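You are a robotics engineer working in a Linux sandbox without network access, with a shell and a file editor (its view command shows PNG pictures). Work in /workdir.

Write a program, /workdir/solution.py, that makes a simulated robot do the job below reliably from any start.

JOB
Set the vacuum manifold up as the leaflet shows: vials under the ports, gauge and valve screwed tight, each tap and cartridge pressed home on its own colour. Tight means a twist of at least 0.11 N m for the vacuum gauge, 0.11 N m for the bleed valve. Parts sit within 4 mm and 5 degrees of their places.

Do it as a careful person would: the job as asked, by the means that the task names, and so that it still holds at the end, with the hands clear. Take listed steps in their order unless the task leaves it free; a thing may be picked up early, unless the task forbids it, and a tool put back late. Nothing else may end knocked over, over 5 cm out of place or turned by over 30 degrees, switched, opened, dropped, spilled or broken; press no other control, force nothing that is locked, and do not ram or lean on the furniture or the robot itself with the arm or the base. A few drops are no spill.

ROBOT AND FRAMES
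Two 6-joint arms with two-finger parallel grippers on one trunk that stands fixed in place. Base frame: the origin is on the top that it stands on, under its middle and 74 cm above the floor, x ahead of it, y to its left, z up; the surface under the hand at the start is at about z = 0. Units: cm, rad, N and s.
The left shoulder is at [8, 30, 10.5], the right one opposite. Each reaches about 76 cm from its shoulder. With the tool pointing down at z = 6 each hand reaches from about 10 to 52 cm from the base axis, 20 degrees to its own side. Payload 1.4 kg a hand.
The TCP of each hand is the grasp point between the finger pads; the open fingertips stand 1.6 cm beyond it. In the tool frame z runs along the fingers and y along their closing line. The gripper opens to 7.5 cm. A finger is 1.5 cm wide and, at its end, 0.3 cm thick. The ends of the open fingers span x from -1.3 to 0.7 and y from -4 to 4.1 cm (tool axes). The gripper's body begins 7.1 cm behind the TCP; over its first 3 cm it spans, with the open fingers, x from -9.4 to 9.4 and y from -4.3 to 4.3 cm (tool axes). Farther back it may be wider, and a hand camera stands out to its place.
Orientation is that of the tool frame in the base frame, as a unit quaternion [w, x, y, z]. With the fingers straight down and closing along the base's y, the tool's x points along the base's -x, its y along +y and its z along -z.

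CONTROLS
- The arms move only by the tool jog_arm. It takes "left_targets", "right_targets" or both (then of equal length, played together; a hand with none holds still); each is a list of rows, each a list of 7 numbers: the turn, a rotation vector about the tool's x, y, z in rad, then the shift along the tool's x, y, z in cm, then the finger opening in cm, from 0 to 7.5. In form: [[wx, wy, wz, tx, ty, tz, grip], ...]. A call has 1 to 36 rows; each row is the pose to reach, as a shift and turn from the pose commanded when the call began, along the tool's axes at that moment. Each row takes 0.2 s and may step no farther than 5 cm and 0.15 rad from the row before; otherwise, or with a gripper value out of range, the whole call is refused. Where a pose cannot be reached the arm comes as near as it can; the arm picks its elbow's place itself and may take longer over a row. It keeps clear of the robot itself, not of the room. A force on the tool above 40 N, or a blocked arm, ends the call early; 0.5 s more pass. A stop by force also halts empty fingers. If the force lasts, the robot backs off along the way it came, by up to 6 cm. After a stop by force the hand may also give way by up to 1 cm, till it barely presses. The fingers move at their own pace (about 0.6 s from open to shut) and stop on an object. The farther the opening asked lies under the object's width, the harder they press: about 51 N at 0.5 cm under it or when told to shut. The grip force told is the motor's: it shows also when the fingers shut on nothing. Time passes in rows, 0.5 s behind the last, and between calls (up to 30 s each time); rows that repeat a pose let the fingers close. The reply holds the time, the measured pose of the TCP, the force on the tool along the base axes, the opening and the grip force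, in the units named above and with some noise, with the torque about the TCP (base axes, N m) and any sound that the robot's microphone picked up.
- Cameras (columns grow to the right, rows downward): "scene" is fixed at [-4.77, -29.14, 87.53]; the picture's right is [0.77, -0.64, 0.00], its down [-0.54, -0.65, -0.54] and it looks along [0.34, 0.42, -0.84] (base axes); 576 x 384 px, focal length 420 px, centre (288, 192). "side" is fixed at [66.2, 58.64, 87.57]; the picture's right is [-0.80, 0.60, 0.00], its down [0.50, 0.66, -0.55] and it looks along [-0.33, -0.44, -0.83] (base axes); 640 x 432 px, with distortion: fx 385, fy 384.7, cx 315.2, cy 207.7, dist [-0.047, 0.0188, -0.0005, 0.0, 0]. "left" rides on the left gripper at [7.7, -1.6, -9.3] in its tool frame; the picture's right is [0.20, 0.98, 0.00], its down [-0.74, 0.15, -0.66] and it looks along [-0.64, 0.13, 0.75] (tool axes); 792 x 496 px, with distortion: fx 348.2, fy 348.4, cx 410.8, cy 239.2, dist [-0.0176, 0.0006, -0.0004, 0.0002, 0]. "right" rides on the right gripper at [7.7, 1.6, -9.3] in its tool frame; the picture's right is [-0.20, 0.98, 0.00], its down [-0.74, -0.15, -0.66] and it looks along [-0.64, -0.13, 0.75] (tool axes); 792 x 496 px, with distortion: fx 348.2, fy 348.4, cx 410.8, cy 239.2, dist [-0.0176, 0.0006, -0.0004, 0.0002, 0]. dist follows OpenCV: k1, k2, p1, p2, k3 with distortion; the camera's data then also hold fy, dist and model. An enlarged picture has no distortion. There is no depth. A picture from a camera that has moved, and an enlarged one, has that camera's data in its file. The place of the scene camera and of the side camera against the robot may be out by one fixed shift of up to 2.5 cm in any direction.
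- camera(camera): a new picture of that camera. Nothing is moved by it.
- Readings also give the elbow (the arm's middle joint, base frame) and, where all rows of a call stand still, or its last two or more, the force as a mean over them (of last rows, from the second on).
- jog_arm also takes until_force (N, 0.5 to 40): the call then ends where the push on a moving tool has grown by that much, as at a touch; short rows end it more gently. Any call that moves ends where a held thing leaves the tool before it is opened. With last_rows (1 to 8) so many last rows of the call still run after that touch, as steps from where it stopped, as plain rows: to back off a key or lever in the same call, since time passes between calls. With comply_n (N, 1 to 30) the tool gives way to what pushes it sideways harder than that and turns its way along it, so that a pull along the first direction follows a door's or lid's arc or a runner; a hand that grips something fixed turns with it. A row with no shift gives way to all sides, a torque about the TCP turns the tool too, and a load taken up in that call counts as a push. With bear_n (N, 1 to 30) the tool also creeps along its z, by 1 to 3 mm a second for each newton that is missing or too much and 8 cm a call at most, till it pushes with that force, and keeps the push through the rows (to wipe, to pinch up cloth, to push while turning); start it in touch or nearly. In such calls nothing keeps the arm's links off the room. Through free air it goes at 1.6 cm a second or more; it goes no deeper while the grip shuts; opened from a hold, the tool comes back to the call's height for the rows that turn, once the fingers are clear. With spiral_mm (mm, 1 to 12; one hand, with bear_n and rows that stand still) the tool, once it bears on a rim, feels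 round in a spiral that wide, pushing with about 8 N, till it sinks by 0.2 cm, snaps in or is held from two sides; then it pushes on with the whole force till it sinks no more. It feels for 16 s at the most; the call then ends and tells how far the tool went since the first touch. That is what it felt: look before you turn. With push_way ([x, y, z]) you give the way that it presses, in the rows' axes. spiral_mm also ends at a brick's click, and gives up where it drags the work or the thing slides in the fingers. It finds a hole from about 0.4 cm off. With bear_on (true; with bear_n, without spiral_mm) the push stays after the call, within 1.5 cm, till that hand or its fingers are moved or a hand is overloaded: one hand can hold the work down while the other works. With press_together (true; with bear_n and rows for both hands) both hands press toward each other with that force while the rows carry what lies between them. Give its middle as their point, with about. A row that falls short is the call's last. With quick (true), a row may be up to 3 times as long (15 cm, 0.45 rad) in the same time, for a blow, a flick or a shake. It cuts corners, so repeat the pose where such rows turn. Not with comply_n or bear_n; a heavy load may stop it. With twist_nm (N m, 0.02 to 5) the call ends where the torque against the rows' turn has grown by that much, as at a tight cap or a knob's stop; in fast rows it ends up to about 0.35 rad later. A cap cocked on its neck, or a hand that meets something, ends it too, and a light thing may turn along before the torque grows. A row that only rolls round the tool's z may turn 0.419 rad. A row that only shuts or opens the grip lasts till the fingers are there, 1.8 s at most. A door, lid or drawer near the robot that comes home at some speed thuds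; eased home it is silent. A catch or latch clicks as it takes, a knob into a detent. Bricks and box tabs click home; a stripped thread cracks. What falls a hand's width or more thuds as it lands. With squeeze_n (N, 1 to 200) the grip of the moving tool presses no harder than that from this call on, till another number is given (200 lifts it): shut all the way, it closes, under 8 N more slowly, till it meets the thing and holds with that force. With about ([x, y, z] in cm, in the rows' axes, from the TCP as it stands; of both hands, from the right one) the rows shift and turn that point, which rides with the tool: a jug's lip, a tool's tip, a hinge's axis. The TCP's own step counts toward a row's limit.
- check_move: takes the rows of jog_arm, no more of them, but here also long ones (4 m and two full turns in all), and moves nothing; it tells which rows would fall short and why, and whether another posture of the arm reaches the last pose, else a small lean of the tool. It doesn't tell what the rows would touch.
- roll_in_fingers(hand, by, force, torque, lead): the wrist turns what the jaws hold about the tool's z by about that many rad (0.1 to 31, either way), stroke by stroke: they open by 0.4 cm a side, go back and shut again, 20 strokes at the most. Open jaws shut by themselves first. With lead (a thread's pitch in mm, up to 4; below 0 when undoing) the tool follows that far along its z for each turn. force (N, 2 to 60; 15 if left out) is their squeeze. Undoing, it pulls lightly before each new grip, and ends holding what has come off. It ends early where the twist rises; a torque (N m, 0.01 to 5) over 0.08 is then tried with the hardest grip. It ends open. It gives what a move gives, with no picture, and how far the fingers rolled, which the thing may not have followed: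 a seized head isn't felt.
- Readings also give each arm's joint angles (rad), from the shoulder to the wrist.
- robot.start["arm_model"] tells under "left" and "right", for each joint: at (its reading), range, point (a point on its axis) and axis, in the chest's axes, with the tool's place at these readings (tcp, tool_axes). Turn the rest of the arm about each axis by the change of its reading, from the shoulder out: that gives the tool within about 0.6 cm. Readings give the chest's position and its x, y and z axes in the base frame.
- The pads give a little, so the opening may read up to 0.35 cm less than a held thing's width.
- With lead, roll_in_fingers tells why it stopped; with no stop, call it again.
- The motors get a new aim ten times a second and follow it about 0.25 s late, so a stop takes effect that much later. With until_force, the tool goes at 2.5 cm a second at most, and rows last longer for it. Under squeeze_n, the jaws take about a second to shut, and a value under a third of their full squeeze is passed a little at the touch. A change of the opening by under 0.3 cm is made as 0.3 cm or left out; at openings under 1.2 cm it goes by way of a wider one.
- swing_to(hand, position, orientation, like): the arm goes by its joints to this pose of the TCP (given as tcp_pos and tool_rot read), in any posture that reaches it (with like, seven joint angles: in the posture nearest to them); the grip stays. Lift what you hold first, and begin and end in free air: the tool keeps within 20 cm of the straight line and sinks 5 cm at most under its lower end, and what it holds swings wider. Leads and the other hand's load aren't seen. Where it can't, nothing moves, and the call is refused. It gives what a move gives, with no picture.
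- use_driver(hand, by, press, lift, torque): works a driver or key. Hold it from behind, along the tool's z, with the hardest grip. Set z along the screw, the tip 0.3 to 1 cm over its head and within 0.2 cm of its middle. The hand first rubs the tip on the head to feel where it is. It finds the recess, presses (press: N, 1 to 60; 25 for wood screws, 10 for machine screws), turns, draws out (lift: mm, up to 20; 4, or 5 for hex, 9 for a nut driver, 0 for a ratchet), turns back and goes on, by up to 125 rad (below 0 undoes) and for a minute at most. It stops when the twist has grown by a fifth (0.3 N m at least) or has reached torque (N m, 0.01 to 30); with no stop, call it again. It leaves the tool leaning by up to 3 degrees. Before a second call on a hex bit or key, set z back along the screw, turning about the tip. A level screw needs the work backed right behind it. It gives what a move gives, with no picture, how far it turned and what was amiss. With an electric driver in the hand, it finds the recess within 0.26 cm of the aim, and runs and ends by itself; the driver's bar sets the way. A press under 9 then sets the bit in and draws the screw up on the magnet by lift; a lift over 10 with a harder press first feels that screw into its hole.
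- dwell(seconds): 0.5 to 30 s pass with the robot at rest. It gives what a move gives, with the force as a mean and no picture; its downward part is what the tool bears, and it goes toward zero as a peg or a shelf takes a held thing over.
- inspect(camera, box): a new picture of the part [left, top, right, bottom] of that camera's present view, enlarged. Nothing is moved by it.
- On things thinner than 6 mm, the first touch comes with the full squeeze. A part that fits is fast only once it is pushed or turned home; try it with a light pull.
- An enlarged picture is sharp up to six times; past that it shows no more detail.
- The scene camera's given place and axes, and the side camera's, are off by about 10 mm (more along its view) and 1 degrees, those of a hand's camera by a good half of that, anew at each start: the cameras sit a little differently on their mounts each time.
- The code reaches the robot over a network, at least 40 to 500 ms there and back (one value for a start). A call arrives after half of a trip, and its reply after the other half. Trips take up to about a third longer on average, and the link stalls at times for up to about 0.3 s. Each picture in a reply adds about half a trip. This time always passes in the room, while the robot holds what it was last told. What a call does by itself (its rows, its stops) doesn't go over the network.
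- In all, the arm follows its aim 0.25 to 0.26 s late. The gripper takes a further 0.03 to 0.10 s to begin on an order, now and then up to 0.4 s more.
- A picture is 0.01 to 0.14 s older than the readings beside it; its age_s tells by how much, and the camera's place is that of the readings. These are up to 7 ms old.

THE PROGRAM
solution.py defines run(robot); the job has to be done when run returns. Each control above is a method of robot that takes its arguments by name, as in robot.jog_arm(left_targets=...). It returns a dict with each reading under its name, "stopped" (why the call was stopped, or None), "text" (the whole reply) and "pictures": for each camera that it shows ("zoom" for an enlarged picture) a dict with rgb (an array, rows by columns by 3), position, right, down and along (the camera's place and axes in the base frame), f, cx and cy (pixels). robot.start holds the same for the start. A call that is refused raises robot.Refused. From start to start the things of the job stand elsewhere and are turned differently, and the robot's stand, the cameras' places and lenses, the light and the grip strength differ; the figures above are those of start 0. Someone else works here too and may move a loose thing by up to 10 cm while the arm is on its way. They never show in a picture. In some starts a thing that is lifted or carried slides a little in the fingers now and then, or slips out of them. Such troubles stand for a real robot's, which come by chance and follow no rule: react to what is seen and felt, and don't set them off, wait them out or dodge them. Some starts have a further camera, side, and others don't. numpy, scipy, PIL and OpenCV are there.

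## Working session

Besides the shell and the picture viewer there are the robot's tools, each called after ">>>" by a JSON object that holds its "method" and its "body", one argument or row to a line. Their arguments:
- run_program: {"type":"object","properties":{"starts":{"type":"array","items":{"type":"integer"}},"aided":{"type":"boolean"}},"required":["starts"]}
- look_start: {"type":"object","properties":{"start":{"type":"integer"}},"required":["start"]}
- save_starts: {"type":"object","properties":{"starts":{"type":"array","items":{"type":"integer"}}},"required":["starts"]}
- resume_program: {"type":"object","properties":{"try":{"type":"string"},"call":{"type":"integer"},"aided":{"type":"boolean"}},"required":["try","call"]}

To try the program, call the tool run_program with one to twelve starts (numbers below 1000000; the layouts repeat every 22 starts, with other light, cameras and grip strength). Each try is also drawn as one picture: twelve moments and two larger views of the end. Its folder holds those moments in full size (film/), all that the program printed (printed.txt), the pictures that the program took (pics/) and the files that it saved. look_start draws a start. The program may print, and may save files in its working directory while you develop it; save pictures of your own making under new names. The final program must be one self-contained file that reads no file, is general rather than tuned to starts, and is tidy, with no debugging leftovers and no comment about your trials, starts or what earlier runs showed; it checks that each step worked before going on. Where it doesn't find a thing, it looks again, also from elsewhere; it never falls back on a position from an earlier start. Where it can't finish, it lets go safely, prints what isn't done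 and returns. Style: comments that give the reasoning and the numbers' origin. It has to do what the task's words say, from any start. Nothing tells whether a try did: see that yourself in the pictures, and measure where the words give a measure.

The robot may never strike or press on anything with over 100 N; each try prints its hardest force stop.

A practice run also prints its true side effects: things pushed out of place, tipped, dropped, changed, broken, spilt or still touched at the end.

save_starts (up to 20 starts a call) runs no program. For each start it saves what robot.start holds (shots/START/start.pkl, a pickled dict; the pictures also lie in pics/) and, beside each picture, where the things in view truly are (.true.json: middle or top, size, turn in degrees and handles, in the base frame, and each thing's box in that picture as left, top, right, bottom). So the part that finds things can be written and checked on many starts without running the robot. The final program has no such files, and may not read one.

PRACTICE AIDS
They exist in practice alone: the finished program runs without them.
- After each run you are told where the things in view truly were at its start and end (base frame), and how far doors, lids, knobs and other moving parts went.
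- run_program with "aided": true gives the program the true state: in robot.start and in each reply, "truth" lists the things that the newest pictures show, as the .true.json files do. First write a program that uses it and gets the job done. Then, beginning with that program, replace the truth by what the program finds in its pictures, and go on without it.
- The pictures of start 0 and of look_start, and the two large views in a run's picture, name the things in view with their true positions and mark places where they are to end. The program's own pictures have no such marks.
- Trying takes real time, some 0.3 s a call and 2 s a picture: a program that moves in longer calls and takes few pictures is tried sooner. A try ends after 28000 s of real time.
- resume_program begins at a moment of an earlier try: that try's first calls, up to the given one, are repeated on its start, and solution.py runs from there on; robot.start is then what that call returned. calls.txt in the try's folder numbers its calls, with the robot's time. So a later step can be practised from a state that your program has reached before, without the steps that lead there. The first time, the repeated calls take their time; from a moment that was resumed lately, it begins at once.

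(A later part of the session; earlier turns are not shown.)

```bash
cd /workdir; cat src/h_eyes.py src/i_find.py
```

```text
from g_plan import *  #dev


# ======================================================================================
# Taking pictures
# ======================================================================================

class Eyes:
    def __init__(self, robot, world, survey):
        self.robot, self.world, self.survey = robot, world, survey
        self.lenses = {side: Picture(robot.start["pictures"][side]) for side in SIDES}
        self.balance = {}

    def shown(self, side, cameras, P, opening, solids=()):
        """For each pose of a hand's camera, which of the points it would show past the fingers and the solids."""
        lens, local = self.lenses[side], apply(inv(cameras), P)
        uv = lens.pixels(local)
        seen = (local[..., 2] > 4) & lens.inside(uv, 12)
        cell = (np.where(seen[..., None], uv, 0) / 8).astype(int)
        seen &= ~self.blind(side, round(opening, 1))[cell[..., 1], cell[..., 0]]
        for row, M in zip(seen, cameras if len(solids) else ()):
            row[row] = ~hidden(solids, P[row], M[:3, 3])
        return seen

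    @functools.cache
    def blind(self, side, opening):
        """Cells of 8 x 8 px that the hand itself covers in its camera's picture."""
        lens = self.lenses[side]
        u, v = np.meshgrid(np.arange(4, lens.size[0] + 4, 8), np.arange(4, lens.size[1] + 4, 8))
        rays = np.stack([(u - lens.centre[0]) / lens.f, (v - lens.centre[1]) / lens.f, np.ones(u.shape)], -1)
        mount = self.survey.arms[side].mount
        covered = hidden(hand_solids(opening), apply(mount, 40 * rays.reshape(-1, 3)), mount[:3, 3])
        return cv2.dilate(covered.reshape(u.shape).astype(np.uint8), np.ones((3, 3), np.uint8)) > 0

    def viewpoints(self, arm, targets, distance, elevation=(35, 90), count=150):
        """Postures, clear of everything, in which the hand's camera faces one of the targets."""
        n = 20 * count
        around, up = RANDOM.uniform(-PI, PI, n), np.arcsin(RANDOM.uniform(*np.sin(np.radians(elevation)), n))
        back = np.c_[np.cos(around) * np.cos(up), np.sin(around) * np.cos(up), np.sin(up)]
        eyes = RANDOM.choice(np.reshape(targets, (-1, 3)), n) + back * RANDOM.uniform(*distance, (n, 1))
        # The fingers fill the picture's lower part, so the camera aims a little under the target.
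        tools = frame(-back, RANDOM.normal(size=(n, 3)), eyes) @ turn(EX, -0.27) @ inv(arm.model.mount)
        Q, reach = inverse(arm.side, tools)
        Q = Q[(reach > 0.1) & (np.abs(Q[:, 4]) < 1.2) & (tools[:, 2, 2] < 0.2)][:2 * count]
        gap, low = self.world.room(arm, Q, arm.grip, 3, load=carried(arm))
        return Q[(gap >= 3) & (low > HEADROOM + 1)][:count]

    def take(self, arm, centre=None, radius=None):
        """A picture from a hand, enlarged round a ball if one is given."""
        lens, eye = self.lenses[arm.side], arm.model.camera(arm.q)
        if centre is None:
            picture = Picture(self.robot.camera(camera=arm.side)["pictures"][arm.side])
        else:
            local = apply(inv(eye), centre)
            half = lens.size / 2 * np.clip(radius * lens.f / max(local[2], 1) / (lens.size[1] / 2), 1 / 6, 1)
            middle = np.clip(lens.pixels(local), half, lens.size - half)
            reply = self.robot.inspect(camera=arm.side, box=np.r_[middle - half, middle + half].round().tolist())
            picture = Picture(reply["pictures"]["zoom"], self.balance.get(arm.side))
        self.balance[arm.side] = picture.balance        # an enlarged picture may show too little bench to tell
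        picture.side, picture.opening = arm.side, arm.opening
        picture.q = inverse(arm.side, picture.given @ inv(MOUNTS[arm.side]))[0] - PLAY * arm.way
        picture.robot = [s for each in self.world.arms.values() for s in each.solids() if s.gap(eye[:3, 3]) > 0.5]
        return self.survey.update(picture)


# ======================================================================================
# Finding the big things with no first guess: by their pattern of holes or coloured rings
# ======================================================================================

def round_spots(mask):
    """Middle and longest diameter (px) of each elliptic blob."""
    out = []
    for contour in cv2.findContours(mask.astype(np.uint8), cv2.RETR_LIST, cv2.CHAIN_APPROX_NONE)[0]:
        if 14 < len(contour) < 260:
            (u, v), (a, b), _ = cv2.fitEllipse(contour)
            if a > 0.3 * b and abs(cv2.contourArea(contour) / (PI / 4 * a * b) - 1) < 0.12:
                out.append((u, v, b))
    return out


def dark_spots(picture):
    grey = picture.image[..., 0]
    ground, dark = (cv2.morphologyEx(grey, cv2.MORPH_CLOSE, np.ones((k, k), np.uint8)) for k in (41, 3))
    out = []
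    for level in (0.3, 0.45, 0.6):
        out += [(*s, 0) for s in round_spots(dark < level * ground) if all(norm(np.subtract(s, o[:3])[:2]) > 4 for o in out)]
    return np.reshape(out, (-1, 4))


def colour_share(image, colour):
    """From 0 to 1: how surely each pixel is of this colour, by its hue and its saturation."""
    along = image[..., 1] * colour[1] + image[..., 2] * colour[2]
    across = np.abs(image[..., 1] * colour[2] - image[..., 2] * colour[1])
    return np.clip((along - 2 * across) / (image[..., 0] + 12) / 0.3 - 0.5, 0, 1)


def ring_spots(picture):
    out = []
    for k, colour in enumerate(COLOURS.values()):
        mask = (colour_share(picture.image, colour) > 0.3).astype(np.uint8)
        for contour in cv2.findContours(mask, cv2.RETR_EXTERNAL, cv2.CHAIN_APPROX_NONE)[0]:
            if 20 < len(contour) < 500:
                middle, size, _ = cv2.minAreaRect(contour)
                out.append((*middle, max(size), k))
    return np.reshape(out, (-1, 4))


# For each thing: how its spots are found, their places (x, y, z, label), their diameter, and how many must show.
PATTERNS = {"holders": (dark_spots, np.c_[HOLDER_HOLES[:10, :3], np.zeros(10)], 1.57, 5),
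            "cover": (ring_spots, np.array([[*port, COVER_TOP, k] for k, port in enumerate(PORTS)]), 2.7, 3)}


def find_pattern(thing, picture, screens):
    """The best fit of a thing that stands on the bench to one picture, or None."""
    finder, model, diameter, needed = PATTERNS[thing.kind]
    spots = finder(picture)
    if len(spots) < needed:
        return None
    P = picture.on_level(spots[:, :2], model[0, 2])
    size = spots[:, 2] / picture.f * ((P - picture.pose[:3, 3]) @ picture.pose[:3, 2]) / diameter
    spots, P = (v[(size > 0.6) & (size < 1.5)] for v in (spots, P))
    places, wanted = P[:, 0] + 1j * P[:, 1], model[:, 0] + 1j * model[:, 1]
    guesses = {}
    for i, j in itertools.permutations(range(len(spots)), 2):
        for a in np.flatnonzero((model[:-1, 3] == spots[i, 3]) & (model[1:, 3] == spots[j, 3])):
            scale = (places[j] - places[i]) / (wanted[a + 1] - wanted[a])
            # The holders lie across the bench; a half turn would fit most of their holes too.
            if 0.75 < abs(scale) < 1.3 and (thing.kind != "holders" or abs(np.angle(scale)) < 0.5):
                off = np.abs((places[i] + (wanted - wanted[a]) * scale)[:, None] - places) + 9 * (model[:, 3:] != spots[:, 3])
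                match = tuple(np.where(off.min(1) < 1.0, off.argmin(1), -1))
                guesses[match] = shift(P[i]) @ turn(EZ, np.angle(scale)) @ shift(-model[a, :3])
    ranked = sorted(guesses, key=lambda match: match.count(-1))
    best = None
    for match in ranked[:6]:
        used, M = np.array(match) >= 0, guesses[match]
        if used.sum() < needed or match.count(-1) > ranked[0].count(-1) + 1:
            break
        x = least_squares(lambda x: np.r_[(picture.project(apply(M @ from_twist(x), model[used, :3]))
                                           - spots[np.array(match)[used], :2]).ravel(), x / [0.03, 0.03, 0.1, 1, 1, 1]],
                          np.zeros(6)).x
        result = fit(thing.shape, M @ from_twist(x), [picture], spread(3, 1), narrowing(0.8, 0.1), lambda p: screens)
        if best is None or result.score * result.seen ** 0.3 > best.score * best.seen ** 0.3:
            best = result
    return best if best is not None and best.score > 0.5 and best.seen > 60 else None
from h_eyes import *  #dev


# ======================================================================================
# Finding things in many calibrated pictures at once. What is really at a point in space
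# shows there from every side, and what only lies behind it does not.
# ======================================================================================

PAINTS = [*COLOURS, "brass", "dark", "glass"]
# For each kind of part: the paint that gives it away (None: its colour) and the stretch of its axis that has it.
PAINTED = {"tap": (None, 0.78, 3.58), "cartridge": (None, 3.79, 7.4), "valve": ("brass", 0.6, 3.17),
           "gauge": ("dark", 1.5, 3.3), "vial": ("glass", 0, 7.5)}


@functools.lru_cache(maxsize=48)
def paints(picture):
    """At half size, from 0 to 255: how surely each pixel shows each of the paints (in two sets of four)."""
    image = cv2.resize(picture.image, None, fx=0.5, fy=0.5, interpolation=cv2.INTER_AREA)
    light, green = image[..., 0], image[..., 3]
    grey = np.clip(3 - 10 * norm(image[..., 1:3], axis=2) / (light + 12), 0, 1)
    plain = cv2.erode(grey, np.ones((3, 3), np.uint8)) * (light > 30)
    # A vial is thin: the median round it is the tint of what lies behind.
    glass = (green - cv2.medianBlur(np.clip(green + 40, 0, 255).astype(np.uint8), 31) + 37) / 9 * plain
    dark = (0.45 - light / np.percentile(light, 70)) / 0.15 * grey
    layers = [colour_share(image, colour) for colour in (*COLOURS.values(), BRASS)] + [dark, glass]
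    return [(np.clip(np.stack(layers[k:k + 4], -1), 0, 1) * 255).astype(np.uint8) for k in (0, 4)]


class View:
    """A picture, and how far its camera sees in each direction past the things that are known."""

    def __init__(self, picture, screens):
        self.picture, self.eye = picture, picture.pose[:3, 3]
        u, v = np.meshgrid(*(np.arange(1.5, n, 4) for n in picture.size))
        free = 150 * free_sight(screens, self.eye + 150 * picture.rays(np.stack([u, v], -1)), self.eye)
        self.depth = cv2.erode(free.reshape(u.shape).astype(np.float32), np.ones((3, 3), np.uint8))

    def look(self, P):
        """The pixels of points (rows x columns x 3), and weights: 0 where hidden, less from afar."""
        uv, far = self.picture.project(P), norm(P - self.eye, axis=-1)
        shown = self.picture.inside(uv) & (sample(self.depth, uv / 4 - 0.375) > far - 0.8)
        ahead = (P - self.eye) @ self.picture.pose[:3, 2] > 4
        return uv, (shown * ahead * np.minimum(self.picture.f / 11 / far, 1) ** 2).astype(np.float32)


def lattice(low, high, step):
    return np.stack(np.meshgrid(*(np.arange(a, b + 1e-6, step) for a, b in zip(low, high)), indexing="ij"), -1)


def fused(views, P, measure):
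    """The mean over the views of measure(picture, pixels) at each point. A point that few of them show counts less."""
    total, weights, rows = 0, 0.5, P.reshape(len(P), -1, 3)
    for view in views:
        uv, weight = view.look(rows)
        total, weights = total + measure(view.picture, uv) * weight[..., None], weights + weight[..., None]
    return (total / weights).reshape(P.shape[:-1] + (-1,))


def paint_at(picture, uv):
    return np.concatenate([sample(four, uv / 2 - 0.25) for four in paints(picture)], -1) / np.float32(255)


def best_views(views, point, count):
    """Those that show a point best, from sides as different as may be."""
    worth = np.array([view.look(point + lattice([-1, -1, 0], [1, 1, 0], 1)[:, :, 0])[1].mean() for view in views])
    sides, chosen = unit([view.eye - point for view in views]), []
    while len(chosen) < count and worth.max() > 0.03:
        k = worth.argmax()
        chosen.append(views[k])
        worth = worth * np.clip(angle_between(sides, sides[k]) / 0.5, 0.4, 1) * (np.arange(len(views)) != k)
    return chosen


def peaks(field, least, apart):
    """Indices of a field's local maxima over least, the highest first."""
    found = np.argwhere((field == ndimage.maximum_filter(field, 2 * apart + 1)) & (field > least))
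    return found[np.argsort(-field[tuple(found.T)])]


# -------------------------------------------------------------------------- big things

def edge_directions(picture, uv):
    """An edge's direction as the cosine and sine of twice its angle, so that both its signs add up."""
    grey = np.log(picture.at(uv)[..., 0] + 10)
    twice = (cv2.Sobel(grey, -1, 0, 1) + 1j * cv2.Sobel(grey, -1, 1, 0)) ** 2
    twice /= np.abs(twice) + 0.1 ** 2
    return np.stack([twice.real, twice.imag], -1)


def matches(field, corner, step, points, weights, count, yaws=np.radians(np.arange(0, 360, 3))):
    """The level poses at which a pattern of points lies best on a map. weights(yaw): theirs, for each of its layers."""
    size, merit = int(norm(points, axis=1).max() / step) + 3, []
    for yaw in yaws:
        kernel = np.zeros((2 * size + 1, 2 * size + 1, field.shape[2]), np.float32)
        np.add.at(kernel, tuple(np.round(points @ rot(yaw * EZ)[:2, :2].T / step + size).astype(int).T), weights(yaw))
        merit.append(sum(cv2.filter2D(field[..., k], -1, kernel[..., k], borderType=cv2.BORDER_CONSTANT)
                         for k in range(field.shape[2])))
    return [flat(*corner[:2] + step * k[1:], yaws[k[0]]) for k in peaks(np.array(merit), 0, 4)[:count]]


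def level_guesses(views, low, high, edges, step, **options):
    """Where a thing may stand that has these edges, which all lie at one height."""
    P = lattice([*low[:2], edges[0, 2]], [*high[:2], edges[0, 2]], step)[:, :, 0]
    angles = np.arctan2(edges[:, 7], edges[:, 6])
    field = cv2.GaussianBlur(fused(views, P, edge_directions).astype(np.float32), (0, 0), 0.6)
    return matches(field, P[0, 0], step, edges[:, :2],
                   lambda yaw: np.c_[np.cos(2 * (angles + yaw)), np.sin(2 * (angles + yaw))], 3, **options)


def plate_guesses(thing, views, low, high, foot):
    """The rack or the cover, by the edges of its top plate. foot: the height that it stands at."""
    edges = thing.shape.edges
    edges = moved_edges(shift(0, 0, foot), edges[edges[:, 2] == (RACK_TOP if thing.kind == "rack" else COVER_TOP)])
    return [shift(0, 0, foot) @ M for M in level_guesses(views, low, high, edges, 0.35)]


def tank_guesses(views, low, high):
    """Its walls are greener than the air round them."""
    P = lattice([*low[:2], 2.5], [*high[:2], 8], 0.5)[:, :, ::3]
    field = fused(views, P, lambda picture, uv: np.clip(picture.at(uv)[..., 3:], -10, 25)).mean(2).astype(np.float32)
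    rings = [rectangle(*(span(half + out) for half in TANK_HALF), 0, 44, 22)[:, :2] for out in (-0.4, 1.2)]
    signs = np.repeat([[1], [-1]], len(rings[0]), 0)
    found = matches(field, P[0, 0, 0], 0.5, np.vstack(rings), lambda yaw: signs, 2, np.radians(np.arange(0, 180, 3)))
    return [M @ turn(EZ, yaw) for M in found for yaw in (0, PI)]


def fit_big(thing, guesses, views, world):
    """The best fit of a thing that stands level, from several guesses."""
    results, screens = [], lambda picture: world.screens(picture, [thing])
    for M in guesses:
        pictures = [v.picture for v in best_views(views, M[:3, 3] + 4 * EZ, 10)]
        result = fit(thing.shape, M, pictures, spread([0.05, 0.05, 3], [1, 1, 0.02]),
                     narrowing(2 if thing.kind == "leaflet" else 1, 0.15), screens)
        if thing.kind == "tank":
            result.score = (result.score + fit(tank_shape(False), result.pose, pictures, spread(0.01, 0.01), [0.15], screens).score) / 2
        result.score -= 20 / max(result.seen, 20)
        results.append(result)
    return max(results, key=lambda r: r.score, default=Fit(None, None, 0, 0))


# ------------------------------------------------------------------------------- parts

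class Kind:
    """paint: what gives it away (None: its colour), from low to high along its axis.
    rests: for each way to rest on the bench, the slope of its axis and the height of the paint's middle."""

    def __init__(self, paint, low, high, *rests):
        self.paint, self.low, self.high, self.rests = paint, low, high, np.array(rests)
        self.middle = (low + high) / 2


KINDS = {"tap": Kind(None, 0.78, 3.58, (0, 0.59)), "cartridge": Kind(None, 3.79, 7.4, (0.04, 0.98)),
         "valve": Kind("brass", 0.6, 3.17, (0, 1.3), (-PI / 2, 1.285), (PI / 2, 1.885)),
         "gauge": Kind("dark", 1.5, 3.3, (0, 2.085), (PI / 2, 2.4), (-PI / 2, 0.9)),
         "vial": Kind("glass", 0, 7.5, (PI / 2, 3.75), (0, 0.8))}


def middle_of(thing, M=None):
    return apply(thing.pose if M is None else M, EZ * (KINDS[thing.kind].middle if thing.kind in KINDS else 4))


def probes(thing):
    """Points in a part's paint and points just outside, round the paint's middle, with their weights."""
    kind = KINDS[thing.kind]
    solids = [s for s in thing.shape.solids if s.is_round and kind.low < s.centre[2] < kind.high]
    P = lattice([-3, -3, kind.low - 1], [3, 3, kind.high + 1], 0.25).reshape(-1, 3)
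    gap = np.min([s.gap(P) for s in solids], 0)
    P = [RANDOM.choice(P[keep], n) for keep, n in ((gap < -0.15, 30), ((gap > 0.4) & (gap < 0.7), 60))]
    return np.vstack(P) - EZ * kind.middle, np.r_[np.full(30, 1 / 30), np.full(60, -1 / 60)]


def best_lay(thing, cloud, corner, seed, rest=None):
    """The pose of a part's middle that lays its paint best over a cloud of that paint (cells of 0.3 cm), and how well.
    Random tries are drawn ever closer round the best ones."""
    points, weights = probes(thing)
    kind, n = KINDS[thing.kind], 900 if rest is None else 300
    free = np.array([1, 1, rest is None, 1, rest is None])       # x, y, z, heading, slope
    tries = np.c_[seed + RANDOM.normal(0, 0.2 * (kind.high - kind.low), (n, 3)), RANDOM.uniform(-PI, PI, (n, 2)) * [1, 0.5]]
    if rest is not None:
        tries[:, [4, 2]] = rest
    for size in (0.3, 0.15, 0.08, 0):
        M = shift(tries[:, :3]) @ turn(EZ, tries[:, 3]) @ turn(EY, PI / 2 - tries[:, 4])
        merit = ndimage.map_coordinates(cloud, ((apply(M, points) - corner) / 0.3).T, order=1).T @ weights
        best = tries[np.argsort(-merit)[:15]]
        tries = np.r_[best, RANDOM.choice(best, n // 2) + size * free * RANDOM.normal(size=(n // 2, 5))]
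    return M[merit.argmax()], merit.max()


def fit_part(thing, M, pictures, screens, prior, reaches):
    """As fit, but the prior is on the part's middle, along the base axes."""
    A = adjoint(inv(M) @ shift(middle_of(thing, M)))
    return fit(thing.shape, M, pictures, A @ prior @ A.T, reaches, screens)


def fit_lever(thing, M, pictures, screens, reach):
    """Seek a tap's lever all round."""
    return max((fit(thing.shape, M @ turn(EZ, k * PI / 4), pictures, spread([1, 1, 20], 0.03), (2 * reach, reach), screens)
                for k in range(8)), key=lambda r: r.score)


def fit_seed(thing, views, seed, world):
    """The best fit of a part near a point, or None. It most likely rests on the bench, but it may lean on something."""
    kind, near = KINDS[thing.kind], best_views(views, seed, 10)
    if len(near) < 2:
        return None
    reach = min(kind.high - kind.low + 1.5, 6)
    cells = lattice(np.maximum(seed - reach, [-99, -99, 0.1]), seed + reach, 0.3)
    cloud = fused(near, cells, paint_at)[..., PAINTS.index(thing.colour or kind.paint)]
    pictures, few = [v.picture for v in near[:6]], cells[::3, ::3, ::3].reshape(-1, 3)
    screens = {p: [s for s in world.screens(p) if hidden([s], few, p.pose[:3, 3], -0.5).any()] for p in pictures}.get
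    best = None
    for rest in [*kind.rests, None]:
        if best is not None and best.score > 0.75:
            break
        M, merit = best_lay(thing, cloud, cells[0, 0, 0], seed, rest)
        if merit < 0.12 and thing.kind != "gauge":
            continue
        guesses = [M, M @ turn(EX, PI)]
        if rest is not None:
            # The knob and the dial are about as high as wide, so their clouds tell little about their axes.
            ways = 1 if abs(rest[0]) > 1 else 8 if thing.kind in BOSSES else 2
            if thing.kind == "gauge" and ways == 1:
                M[:2, 3] = seed[:2]
            guesses = shift(M[:3, 3]) @ turn(EZ, np.arange(ways) * 2 * PI / ways) @ pose(M[:3, :3])
        prior = spread(12, 0.4) if rest is None else spread([2, 2, 15], [0.4, 0.4, 0.15])
        result = max((fit_part(thing, G @ shift(0, 0, -kind.middle), pictures, screens, prior, narrowing(0.6, 0.14))
                      for G in guesses), key=lambda r: r.score)
        if thing.kind == "tap" and result.score > 0.3:
            result = fit_lever(thing, result.pose, pictures, screens, 0.14)
        result.score -= 0.08 * (rest is None) + 10 / max(result.seen, 10)
        if best is None or result.score > best.score:
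            best = result
    return best


SURE = 0.56      # a true fit finds 50 to 80 % of the edges, and one of a wrong part seldom over 45 %


def find_parts(world, views, parts, low, high):
    """Give a pose to each of these parts that the views show within a box. Returns the places that need a closer look."""
    P = lattice(low, high, 0.7)
    clouds = fused(views, P, paint_at)
    known = [t for t in world.things.values() if t.holder is None and t.kind != "unseen"]

    def is_free(point, room):
        # The leaflet and the cover have the parts' colours printed on them.
        return all(s.gap(point) > (max(room, 1.2) if t.kind in ("leaflet", "cover") and 2 < point[2] < 11 else room)
                   for t in known for s in t.solids) and all(s.gap(point) > room for s in world.fixed)

    candidates, hints = [], {}
    for kind, paint in sorted({(t.kind, t.colour or KINDS[t.kind].paint) for t in parts}):
        alike = [t for t in parts if t.kind == kind and t.colour in (None, paint)]
        blur = {"vial": [0.6, 0.6, 2], "gauge": 1.5}.get(kind, 0.6)
        field = ndimage.gaussian_filter(clouds[..., PAINTS.index(paint)], blur)
        seeds = [P[tuple(k)] for k in peaks(field, 0.14, 2 + (kind == "vial"))]
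        if kind == "gauge":     # from above, little of it is dark: its dial's rim shows it better
            dials = level_guesses(views, low, high, circle(0, 0, 3.3, 1.87, 40), 0.25, yaws=[0])
            seeds = [M[:3, 3] + 2.4 * EZ for M in dials] + seeds
        seeds = [seed for seed in seeds if is_free(seed, 0.8 if kind == "gauge" else 0)
                 or kind == "vial" and is_free(seed * [1, 1, 0] + 5 * EZ, 0.5)]
        good, hints[alike[0]] = [], seeds[:1 + len(alike)]
        for seed in seeds[:(6 if kind == "gauge" else 3) + 2 * len(alike)]:
            if len(good) < len(alike) and all(norm((seed - done)[:2]) > 1.5 for done in good):
                result = fit_seed(alike[0], views, seed, world)
                if result is not None and is_free(middle_of(alike[0], result.pose), 0.3):
                    candidates.append((result, alike))
                    middle = middle_of(alike[0], result.pose)
                    good += [middle] * bool(result.score > 0.62 and all(norm(middle - done) > 1 for done in good))
    for result, alike in sorted(candidates, key=lambda c: -c[0].score):
        free = [t for t in alike if t.pose is None]
        if free and result.score > 0.38 and is_free(middle_of(free[0], result.pose), 0.3):
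            free[0].pose, free[0].score = result.pose, result.score
            known.append(free[0])
    return ([middle_of(t) for t in parts if t.pose is not None and t.score < SURE] +
            [seed for t, seeds in hints.items() for seed in seeds if is_free(seed, 0.5)
             and any(u.pose is None and (u.kind, u.colour) == (t.kind, t.colour) for u in parts)])
```

```bash
cd /workdir; cat src/j_survey.py src/k_hands.py
```

```text
from i_find import *  #dev
from harness import log  #dev


# ======================================================================================
# The first look round: calibrate both arms and picture the whole bench
# ======================================================================================

def point_doubt(points, covariance):
    """The largest standard deviation (cm) of points of a thing whose pose has this covariance."""
    J = np.concatenate([-skew(points), np.broadcast_to(np.eye(3), (len(points), 3, 3))], 2)
    return np.sqrt(np.einsum("nij,jk,nik->n", J, covariance, J).max() / 3)


class Scout:
    def __init__(self, robot):
        self.world, self.survey = World(), Survey()
        self.world.arms = self.arms = {side: Arm(robot, model) for side, model in self.survey.arms.items()}
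        self.eyes = Eyes(robot, self.world, self.survey)
        self.pictures, self.sighted, self.calibrating = [], set(), True
        add = self.world.add
        self.holders, self.leaflet = add(Thing("holders", holders_shape())), add(Thing("leaflet", leaflet_shape()))
        self.rack, self.cover = add(Thing("rack", rack_shape())), add(Thing("cover", cover_shape()))
        self.walls, self.unseen = add(Thing("walls", walls_shape())), add(Thing("unseen", unseen_shape()))
        self.unseen.pose, self.tank = np.eye(4), add(Thing("tank", tank_shape()))
        self.vials = [add(Thing(f"vial {k + 1}", vial_shape(), "vial")) for k in range(5)]
        self.fittings = [add(Thing("gauge", gauge_shape())), add(Thing("valve", valve_shape()))]
        self.taps, self.cartridges = ([add(Thing(f"{name} {kind}", shape(colour), kind, name)) for name, colour in COLOURS.items()]
                                      for kind, shape in (("tap", tap_shape), ("cartridge", cartridge_shape)))
        self.parts = self.vials + self.fittings + self.taps + self.cartridges

    def other(self, arm):
        return self.arms["left" if arm.side == "right" else "right"]

    def nearest(self, point):
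        return self.arms["left" if point[1] > 0 else "right"]

    def park(self, arm):
        """Fold an arm up over its own side of the bench. The right one has the wall beside it."""
        outward = 0.9 if arm.side == "left" else -0.6 if self.walls.pose[1, 3] < -27 else 0
        q = np.array([outward, -0.55, 1.45, 1.2, 0, 0])
        if np.abs(arm.q - q).max() > 0.1:
            travel(self.world, arm, arm.model.tool(q))

    def reach(self, arm, M, opening=None):
        """Travel to a tool pose. The other arm makes way if it has to."""
        other, Q = self.other(arm), between(arm.side, arm.q, arm.model.solve(M)[0], 5)
        if other.load is None and self.world.room(arm, Q[-1:], arm.grip, 4, self.world.things.values())[0].min() < 4:
            self.park(other)
        try:
            travel(self.world, arm, M, opening)
        except NoWay:
            if other.load is not None:
                raise
            self.park(other)
            travel(self.world, arm, M, opening)

    def go(self, arm, q, opening=7.5):
        """Take an arm to a posture for a picture. False if there is no way."""
        try:
            travel(self.world, arm, arm.model.tool(q), opening)
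        except NoWay:
            return False
        return True

    def snap(self, arm):
        picture = self.eyes.take(arm)
        self.pictures.append(picture)
        if self.calibrating:
            if len(self.survey.finger_sightings[arm.side]) < 5:
                self.sight_fingers(picture)
            for thing in (self.holders, self.cover, self.rack):
                self.sight(thing, picture)
            self.solve()
        return picture

    def sight_fingers(self, picture):
        """The fingers in a picture tie the camera to the place where things are gripped."""
        shape, tool = fingers_shape(picture.opening), self.survey.arms[picture.side].tool(picture.q)
        first = not self.survey.finger_sightings[picture.side]
        guesses = slide(shape, tool, picture, 1.5, keep=3) if first else [tool]
        result = max((fit(shape, M, [picture], spread(1, 0.7), narrowing(0.6 if first else 0.2, 0.06))
                      for M in guesses), key=lambda r: r.score)
        if result.score > 0.5:
            self.survey.add_fingers(picture, result)

    def sight(self, thing, picture):
        if (thing, picture) in self.sighted:
            return
        screens, result = self.world.screens(picture, [thing]), None
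        if thing.mark is not None:
            outline = Outline(picture, thing.shape, thing.pose, screens)
            if len(outline.points) < 0.3 * outline.all or norm(thing.pose[:3, 3] - picture.pose[:3, 3]) > 55:
                return
            doubt = self.survey.doubt(picture.side, picture.q, thing.pose, thing.mark)
            reach = 0.25 + 2.5 * point_doubt(outline.points, doubt)
            if reach < 1.3:
                result = fit(thing.shape, thing.pose, [picture], 4 * doubt + spread(0.3, 0.1),
                             narrowing(reach, 0.12), lambda p: screens)
                # Once it lies on the right edges, the picture alone is to speak.
                result = fit(thing.shape, result.pose, [picture], spread(3, 1), (0.15, 0.1), lambda p: screens)
        if result is None or result.score < 0.5:
            result = find_pattern(thing, picture, screens) if thing.kind in PATTERNS else None
        if result is None or (thing.mark is not None and norm(result.pose[:3, 3] - thing.pose[:3, 3]) > 9):
            return
        if thing.mark is None:
            if result.score < 0.6 or result.seen < 150:
                return
            thing.mark = Mark(result.pose)
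        self.sighted.add((thing, picture))
        self.survey.add(picture, thing.mark, result)

    def solve(self):
        self.survey.solve(3)
        for thing in self.world.things.values():
            if thing.mark is not None:
                thing.pose = thing.mark.pose
        for picture in self.pictures:
            before = picture.pose
            self.survey.update(picture)
            picture.robot = [s.moved(picture.pose @ inv(before)) for s in picture.robot]
        if self.holders.pose is not None:
            self.walls.pose = self.holders.pose

    def find_holders(self):
        """The right hand starts beside them. Till they are found, it keeps to the room that it started in."""
        arm = self.arms["right"]
        beside = arm.tool[1, 3]
        self.walls.pose = flat(40, beside + 27)
        for each in self.arms.values():
            each.anchor(each.read - [0, 0.4, 0, 0.15, 0, 0])
        self.park(self.arms["left"])
        patch = np.array(list(itertools.product(np.linspace(-11, 11, 5), np.linspace(-13, 26, 7), [2])))
        for off in (24, 24, 10, 38, 24, 0):
            P = patch + [40, beside + off, 0]
            Q = self.eyes.viewpoints(arm, P.mean(0), (28, 40), (50, 90))
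            worth = self.eyes.shown(arm.side, arm.model.camera(Q), P, arm.grip).mean(1) + RANDOM.uniform(0, 0.2, len(Q))
            if any(self.go(arm, q) for q in Q[np.argsort(-worth)[:4]]):
                self.snap(arm)
            if self.holders.mark is not None:
                return
        raise Trouble("the holder blocks were not found")

    def calibration_view(self, arm):
        """Go where a sighting of a known thing tells most about the arm's flaws."""
        marked = [t for t in (self.holders, self.cover, self.rack) if t.mark is not None]
        Q = self.eyes.viewpoints(arm, [t.pose[:3, 3] + [0, 0, 3] for t in marked], (20, 42), (30, 90), 300)
        cameras, worth = arm.model.camera(Q), np.zeros(len(Q))
        for thing in marked:
            P = apply(thing.pose, thing.shape.edges[::12, :3])
            share = self.eyes.shown(arm.side, cameras, P, arm.grip).mean(1)
            far = norm(cameras[:, :3, 3] - thing.pose[:3, 3], axis=1)
            # A whole thing seen from 25 cm gives its pose to about 0.15 degrees and 0.04 cm.
            sharp = np.linalg.inv(spread(0.15, 0.04)) * (share ** 2 * (share > 0.55) * (25 / far) ** 3)[:, None, None]
            gain = np.linalg.slogdet(np.eye(6) + sharp @ self.survey.doubt(arm.side, Q, thing.pose, thing.mark))[1]
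            worth = np.maximum(worth, gain) + 0.2 * np.minimum(worth, gain)
        for k in np.argsort(0.3 * np.abs(Q - arm.q).max(1) - worth)[:4]:
            if self.go(arm, Q[k]):
                return self.snap(arm)

    def bench_points(self):
        x, y = np.meshgrid(np.arange(9, 68, 2.5), np.arange(-34, 76, 2.5) + self.holders.pose[1, 3])
        P = np.c_[x.ravel(), y.ravel(), np.full(x.size, 0.8)]
        local = apply(inv(self.holders.pose), P)
        solids = self.world.fixed + self.holders.solids
        return P[(np.min([s.gap(P) for s in solids], 0) > 0.5) & ~((local[:, 0] > 20) & (np.abs(local[:, 1] - 25) < 23))]

    def covering_view(self, arm, P, distance=(24, 45), elevation=(45, 90), but=()):
        """Take the picture that adds most to what the pictures so far show of the points P."""
        solids = [s for t in self.world.things.values() if t.kind not in ("unseen", "vial", "walls") and t not in but
                  for s in t.solids]

        def sights(side, cameras):
            rays = cameras[:, None, :3, 3] - P
            sharp = np.minimum(1.35 * distance[0] / norm(rays, axis=2), 1) ** 2 * np.minimum(unit(rays)[..., 2] / 0.6, 1)
            return self.eyes.shown(side, cameras, P, 7.5, solids) * sharp, unit(rays)

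        had = [sights(p.side, p.pose[None]) for p in self.pictures]
        lack = np.exp(-1.2 * sum((w[0] for w, _ in had), np.zeros(len(P))))
        Q = self.eyes.viewpoints(arm, RANDOM.choice(P, 60, p=lack / lack.sum()), distance, elevation, 70)
        if not len(Q):
            return
        worth, rays = sights(arm.side, arm.model.camera(Q))
        for w, known in had:        # a second look from the same side tells little
            worth = worth * (1 - 0.7 * w * ((rays * known).sum(2) > 0.93))
        worth = worth @ lack
        for k in np.argsort(-worth / (1 + 0.05 * np.abs(Q - arm.q).max(1)))[:4]:
            if self.go(arm, Q[k]):
                self.snap(arm)
                return

    def look_at(self, P, count, **options):
        arm = self.nearest(P.mean(0))
        if norm(self.other(arm).tool[:2, 3] - P.mean(0)[:2]) < 35:
            self.park(self.other(arm))
        for _ in range(count):
            self.covering_view(arm, P, **options)

    def views(self, but=()):
        return [View(p, self.world.screens(p, but)) for p in self.pictures]

    def find_big(self, thing, low, high, foot=0.0):
        thing.pose = None
        views = self.views()
        if thing is self.leaflet:       # it stands behind the holders
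            guesses = [self.holders.pose @ flat(x, y, yaw) for x in (15.5, 19) for y in (22, 25, 28) for yaw in (-0.05, 0.05)]
        else:
            guesses = tank_guesses(views, low, high) if thing is self.tank else plate_guesses(thing, views, low, high, foot)
        result = fit_big(thing, guesses, views, self.world)
        log("big", thing.name, round(result.score, 2), result.seen, result.pose is not None and (result.pose[:2, 3], round(np.degrees(yaw_of(result.pose)))))  #dev
        if result.score > 0.3:
            thing.pose, thing.score = result.pose, result.score

    def search(self, things, P, rounds=6):
        """Find these things near the points P in the pictures so far, and take more pictures till they are sure."""
        low, high = np.r_[P.min(0)[:2] - 5, 0.6], np.r_[P.max(0)[:2] + 5, P[:, 2].max() + 6.3]
        big, parts = ([t for t in things if (t.kind in KINDS) == small] for small in (False, True))
        for thing in things:
            thing.pose = None
        for thing in big:
            for k in range(rounds):
                self.find_big(thing, low - 8, high + 8)
                if thing.pose is not None and (k or thing.score > 0.6):
                    break
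                if thing.pose is None:
                    for side in SIDES:
                        self.look_over(P, side, 2)
                else:       # once it is roughly known, picture all its corners at once
                    corners = apply(thing.pose, np.vstack([apply(s.M, lattice(-s.half, s.half, 2 * s.half.min()).reshape(-1, 3))
                                                           for s in thing.shape.solids[:4 - 3 * (thing is self.leaflet)]]))
                    self.look_at(corners[::len(corners) // 60 + 1], 2, distance=(30, 45), elevation=(30, 70), but=[thing])
            if self.calibrating and thing in (self.rack, self.cover) and thing.pose is not None:
                thing.mark = Mark(thing.pose)
                for picture in self.pictures:
                    self.sight(thing, picture)
                self.solve()
        if self.tank.pose is not None and self.leaflet.pose is not None:
            self.unseen.pose = None
        for k in range(rounds):
            unsure = [t for t in parts if t.pose is None or (t.score < SURE and k < 2)]
            if not unsure:
                break
            for thing in unsure:
                thing.pose = None
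            hints = find_parts(self.world, self.views(), unsure, low, high)
            log("parts", [(t.name, None if t.pose is None else round(float(t.score), 2)) for t in unsure if t.score < SURE or t.pose is None], len(hints))  #dev
            missing = any(t.pose is None for t in parts)
            if k == rounds - 1 or (k and not missing):
                break
            hints.sort(key=lambda point: point[1])
            while hints:        # one picture serves all places near each other
                near = [point for point in hints if norm(point - hints[0]) < 16]
                hints = [point for point in hints if norm(point - hints[0]) >= 16]
                self.look_at(np.vstack([point + [[0, 0, 0.8], [0.7, 0, 0.3], [-0.7, 0, 0.3]] for point in near]), 2,
                             distance=(19, 28), but=[t for t in parts if t.score < SURE])
            for side in SIDES if missing and k else ():
                self.look_over(P, side, 2)

    def look_over(self, P, side, count):
        own = P[P[:, 1] * SIDES[side] > -3]
        if len(own):
            self.look_at(own, count)

    def look_round(self):
        self.find_holders()
        P = self.bench_points()
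        for side in ("right", "left"):
            arm = self.arms[side]
            for _ in range(4):
                self.calibration_view(arm)
            self.look_over(P, side, 2 + (P[:, 1] * SIDES[side] > -3).sum() // 150)
            for _ in range(5):
                self.calibration_view(arm)
            if side == "right":
                self.park(arm)
        for picture in self.pictures:
            for thing in (self.holders, self.cover):
                self.sight(thing, picture)
        self.solve()
        self.search([self.leaflet, self.tank, self.rack] + [self.cover] * (self.cover.pose is None) + self.parts, P)
        self.calibrating = False
from j_survey import *  #dev
from harness import trace, tw, said, truth  #dev


# ======================================================================================
# Taking things up and putting them down
# ======================================================================================

def covariance_in(M, about, covariance):
    """A covariance of twists in the frame about, as one of twists in the frame M."""
    A = adjoint(inv(M) @ about)
    return A @ covariance @ A.T


def outer_points(thing, M):
    return apply(M, thing.balls[::len(thing.balls) // 30 + 1, :3])


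# How far a thing may sit in the jaws from where it was meant to (tool axes): the pads hold it best across.
IN_JAWS = spread([1.5, 4, 1.5], [0.2, 0.06, 0.2])


class Hands(Scout):
    def close_up(self, arm, P, margin):
        middle = (P.min(0) + P.max(0)) / 2
        radius = norm(P - middle, axis=1).max() + margin
        return self.eyes.take(arm, middle, radius) if radius < 9 else self.eyes.take(arm)

    def sought(self, thing, M, picture, prior, far=0.0):
        """Fit a thing to one picture. If it is not where it is expected, try up to far cm round there."""
        screens = self.world.screens(picture, [thing])
        reach = min(0.1 + 2.5 * point_doubt(thing.balls[:, :3], prior), 1)
        best = fit(thing.shape, M, [picture], prior, narrowing(reach, 0.1), lambda p: screens)
        if best.score < 0.5 and far:
            for guess in slide(thing.shape, M, picture, far, screens, 2):
                # The slide is across the picture; the prior tells how much of it is depth.
                ray = apply(inv(M), middle_of(thing, guess)) - apply(inv(M), picture.pose[:3, 3])
                move, stiff = (inv(M) @ guess)[:3, 3], np.linalg.inv(covariance_in(shift(middle_of(thing, M)) @ pose(M[:3, :3]), M, prior)[3:, 3:])
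                guess = M @ shift(move - ray * (ray @ stiff @ move) / (ray @ stiff @ ray))
                result = fit(thing.shape, guess, [picture], prior, narrowing(reach, 0.1), lambda p: screens)
                best = result if result.score > best.score + 0.1 else best
        trace(f"{thing.name} {best.score:.2f} {best.seen}", picture, (thing, best.pose))  #dev
        return best

    def hover_for(self, arm, thing, tool, opening):
        """A tool pose short of the grip from which the hand's camera shows the thing."""
        backs = np.array([d * unit(EZ - share * tool[:3, 2]) for d in (9, 6.5, 4) for share in (0, 0.6, 2, 20)])
        Q, reach = arm.model.solve(shift(backs) @ tool)
        gap, low = self.world.room(arm, Q, opening, 1, self.world.arms.values())
        screens = [s for t in self.world.things.values() if t is not thing and t.kind not in ("tank", "vial") for s in t.solids]
        shown = self.eyes.shown(arm.side, arm.model.camera(Q), outer_points(thing, thing.pose), opening, screens).mean(1)
        worth = shown + 0.04 * backs[:, 2] + 0.5 * gap - 9 * (reach < 0.03) - 9 * (gap < 0.05)
        return shift(backs[worth.argmax()]) @ tool

    def take(self, arm, thing, costs):
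        """Take a thing up. costs: what each of its grips will cost later on."""
        def best_grip(extra=None):
            options = Options(self.world, arm, thing, thing.pose, True, 4, np.isfinite(costs), extra=extra)
            k = (options.cost + costs).argmin()
            if not np.isfinite(options.cost[k] + costs[k]):
                raise NoWay(f"no grip on the {thing.name}")
            return k, options.tool[k], options.opening[k]

        style, tool, opening = best_grip()
        thing.failed.append((arm.side, tool))
        self.reach(arm, self.hover_for(arm, thing, tool, opening), opening)
        picture = self.close_up(arm, outer_points(thing, thing.pose), 2)
        prior = spread([3, 3, 8], [0.25, 0.25, 0.08]) if thing.kind in KINDS else spread([0.3, 0.3, 2], [0.3, 0.3, 0.08])
        result = self.sought(thing, thing.pose, picture, covariance_in(thing.pose, shift(middle_of(thing)), prior), 2)
        log("take", thing.name, arm.side, "slant", round(np.degrees(GRIPS[thing.kind].slants[style])), "open", round(opening, 1), "score", round(result.score, 2), result.seen, "moved", middle_of(thing, result.pose) - middle_of(thing), "at", middle_of(thing))  #dev
        thing.failed.pop()
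        if result.score < 0.38 or result.seen < 15:
            thing.pose = None
            raise Trouble(f"the {thing.name} is not where it was seen")
        thing.pose = result.pose
        style, tool, opening = best_grip(lambda tools, Q: 1.5 * np.abs(Q - arm.q).max(1))
        thing.failed.append((arm.side, tool))
        thing.width, arm.grip = GRIPS[thing.kind].widths[style], opening
        # From above the thing, so that the jaws pass it on both sides.
        top = max(s.centre[2] + s.extent[2] for s in thing.solids) - tool[2, 3] + TIP + 0.5
        above = shift(0, 0, np.clip(top, 1.5, 4)) @ tool
        glide(self.world, arm, above)
        arm.settle(above, [0, 0, 0.7], 0.08, 2)
        arm.move(tool, 0.45, False)
        off = arm.settle(tool, [0, 0, 0.7], 0.1, 2)
        arm.set_grip(0, HOLDS[thing.kind][3])
        log("   off", off, "opening", arm.opening, "want", thing.width)  #dev
        thing.holder, thing.grip, arm.load = arm, inv(thing.pose) @ tool, thing
        self.check_load(arm)
        arm.move(shift(0, 0, 3.5) @ tool, 0.7, False)
        self.look_at_load(arm)
        thing.failed.pop()

    def check_load(self, arm):
        if not -0.5 < arm.opening - arm.load.width < 0.3:
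            raise Trouble(f"the {arm.load.name} is not in the jaws as it should be")

    def look_at_load(self, arm):
        """See how the thing sits in the jaws."""
        thing = arm.load
        self.check_load(arm)
        M = arm.tool @ inv(thing.grip)
        picture = self.close_up(arm, outer_points(thing, M), 1.2)
        tool = arm.model.tool(picture.q)
        result = self.sought(thing, tool @ inv(thing.grip), picture, covariance_in(np.eye(4), thing.grip, IN_JAWS), 1.5)
        log("   in hand", round(result.score, 2), result.seen, tw(to_twist(inv(tool) @ result.pose @ thing.grip)), "opening", arm.opening)  #dev
        if result.score > 0.35:
            thing.grip = inv(result.pose) @ tool

    def let_go(self, arm, M=None, spare=0.45):
        """Open the jaws and draw them up off the thing, which stays at M."""
        thing = arm.load
        thing.pose = arm.tool @ inv(thing.grip) if M is None else M
        arm.set_grip(thing.width + 2 * spare)
        thing.holder = arm.load = None
        top = max(s.centre[2] + s.extent[2] for s in thing.solids) - arm.tool[2, 3] + TIP + 0.6
        # Straight up may be out of reach or blocked: then back along the fingers.
        best = []
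        for share in (0, 0.7, 20):
            Q, reach = arm.model.solve(shift(np.outer(np.linspace(0.4, np.clip(top, 2, 5), 8), unit(EZ - share * arm.tool[:3, 2]))) @ arm.tool)
            gap = self.world.room(arm, Q, arm.grip, 0.5)[0]
            Q = Q[:np.argmax(np.r_[(reach < 0.01) | (gap < min(gap[0], 0.2) - 0.15), True])]
            best = Q if len(Q) > len(best) else best
        if len(best):
            arm.follow(best, False)

    def put_down(self, arm, tool, M):
        """Lay or stand the load on the bench, at M."""
        thing = arm.load
        thing.failed.append((arm.side, tool))
        self.reach(arm, shift(0, 0, 2.5) @ tool)
        self.look_at_load(arm)
        # What has slid in the jaws is to touch the bench all the same.
        held = tool @ inv(thing.grip)
        lowest = foot_height(thing, held)
        arm.move(shift(0, 0, -lowest - 0.1) @ tool, 0.35, False)
        self.check_load(arm)
        self.let_go(arm, M)
        thing.failed.pop()


def foot_height(thing, M):
    """The height of the lowest point of a thing at M."""
    heights = []
    for s in thing.shape.placed(M):
        up = np.abs(s.M[2, :3])
        heights.append(s.centre[2] - (s.half[0] * norm(up[:2]) + s.half[2] * up[2] if s.is_round else up @ s.half))
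    return min(heights)
```

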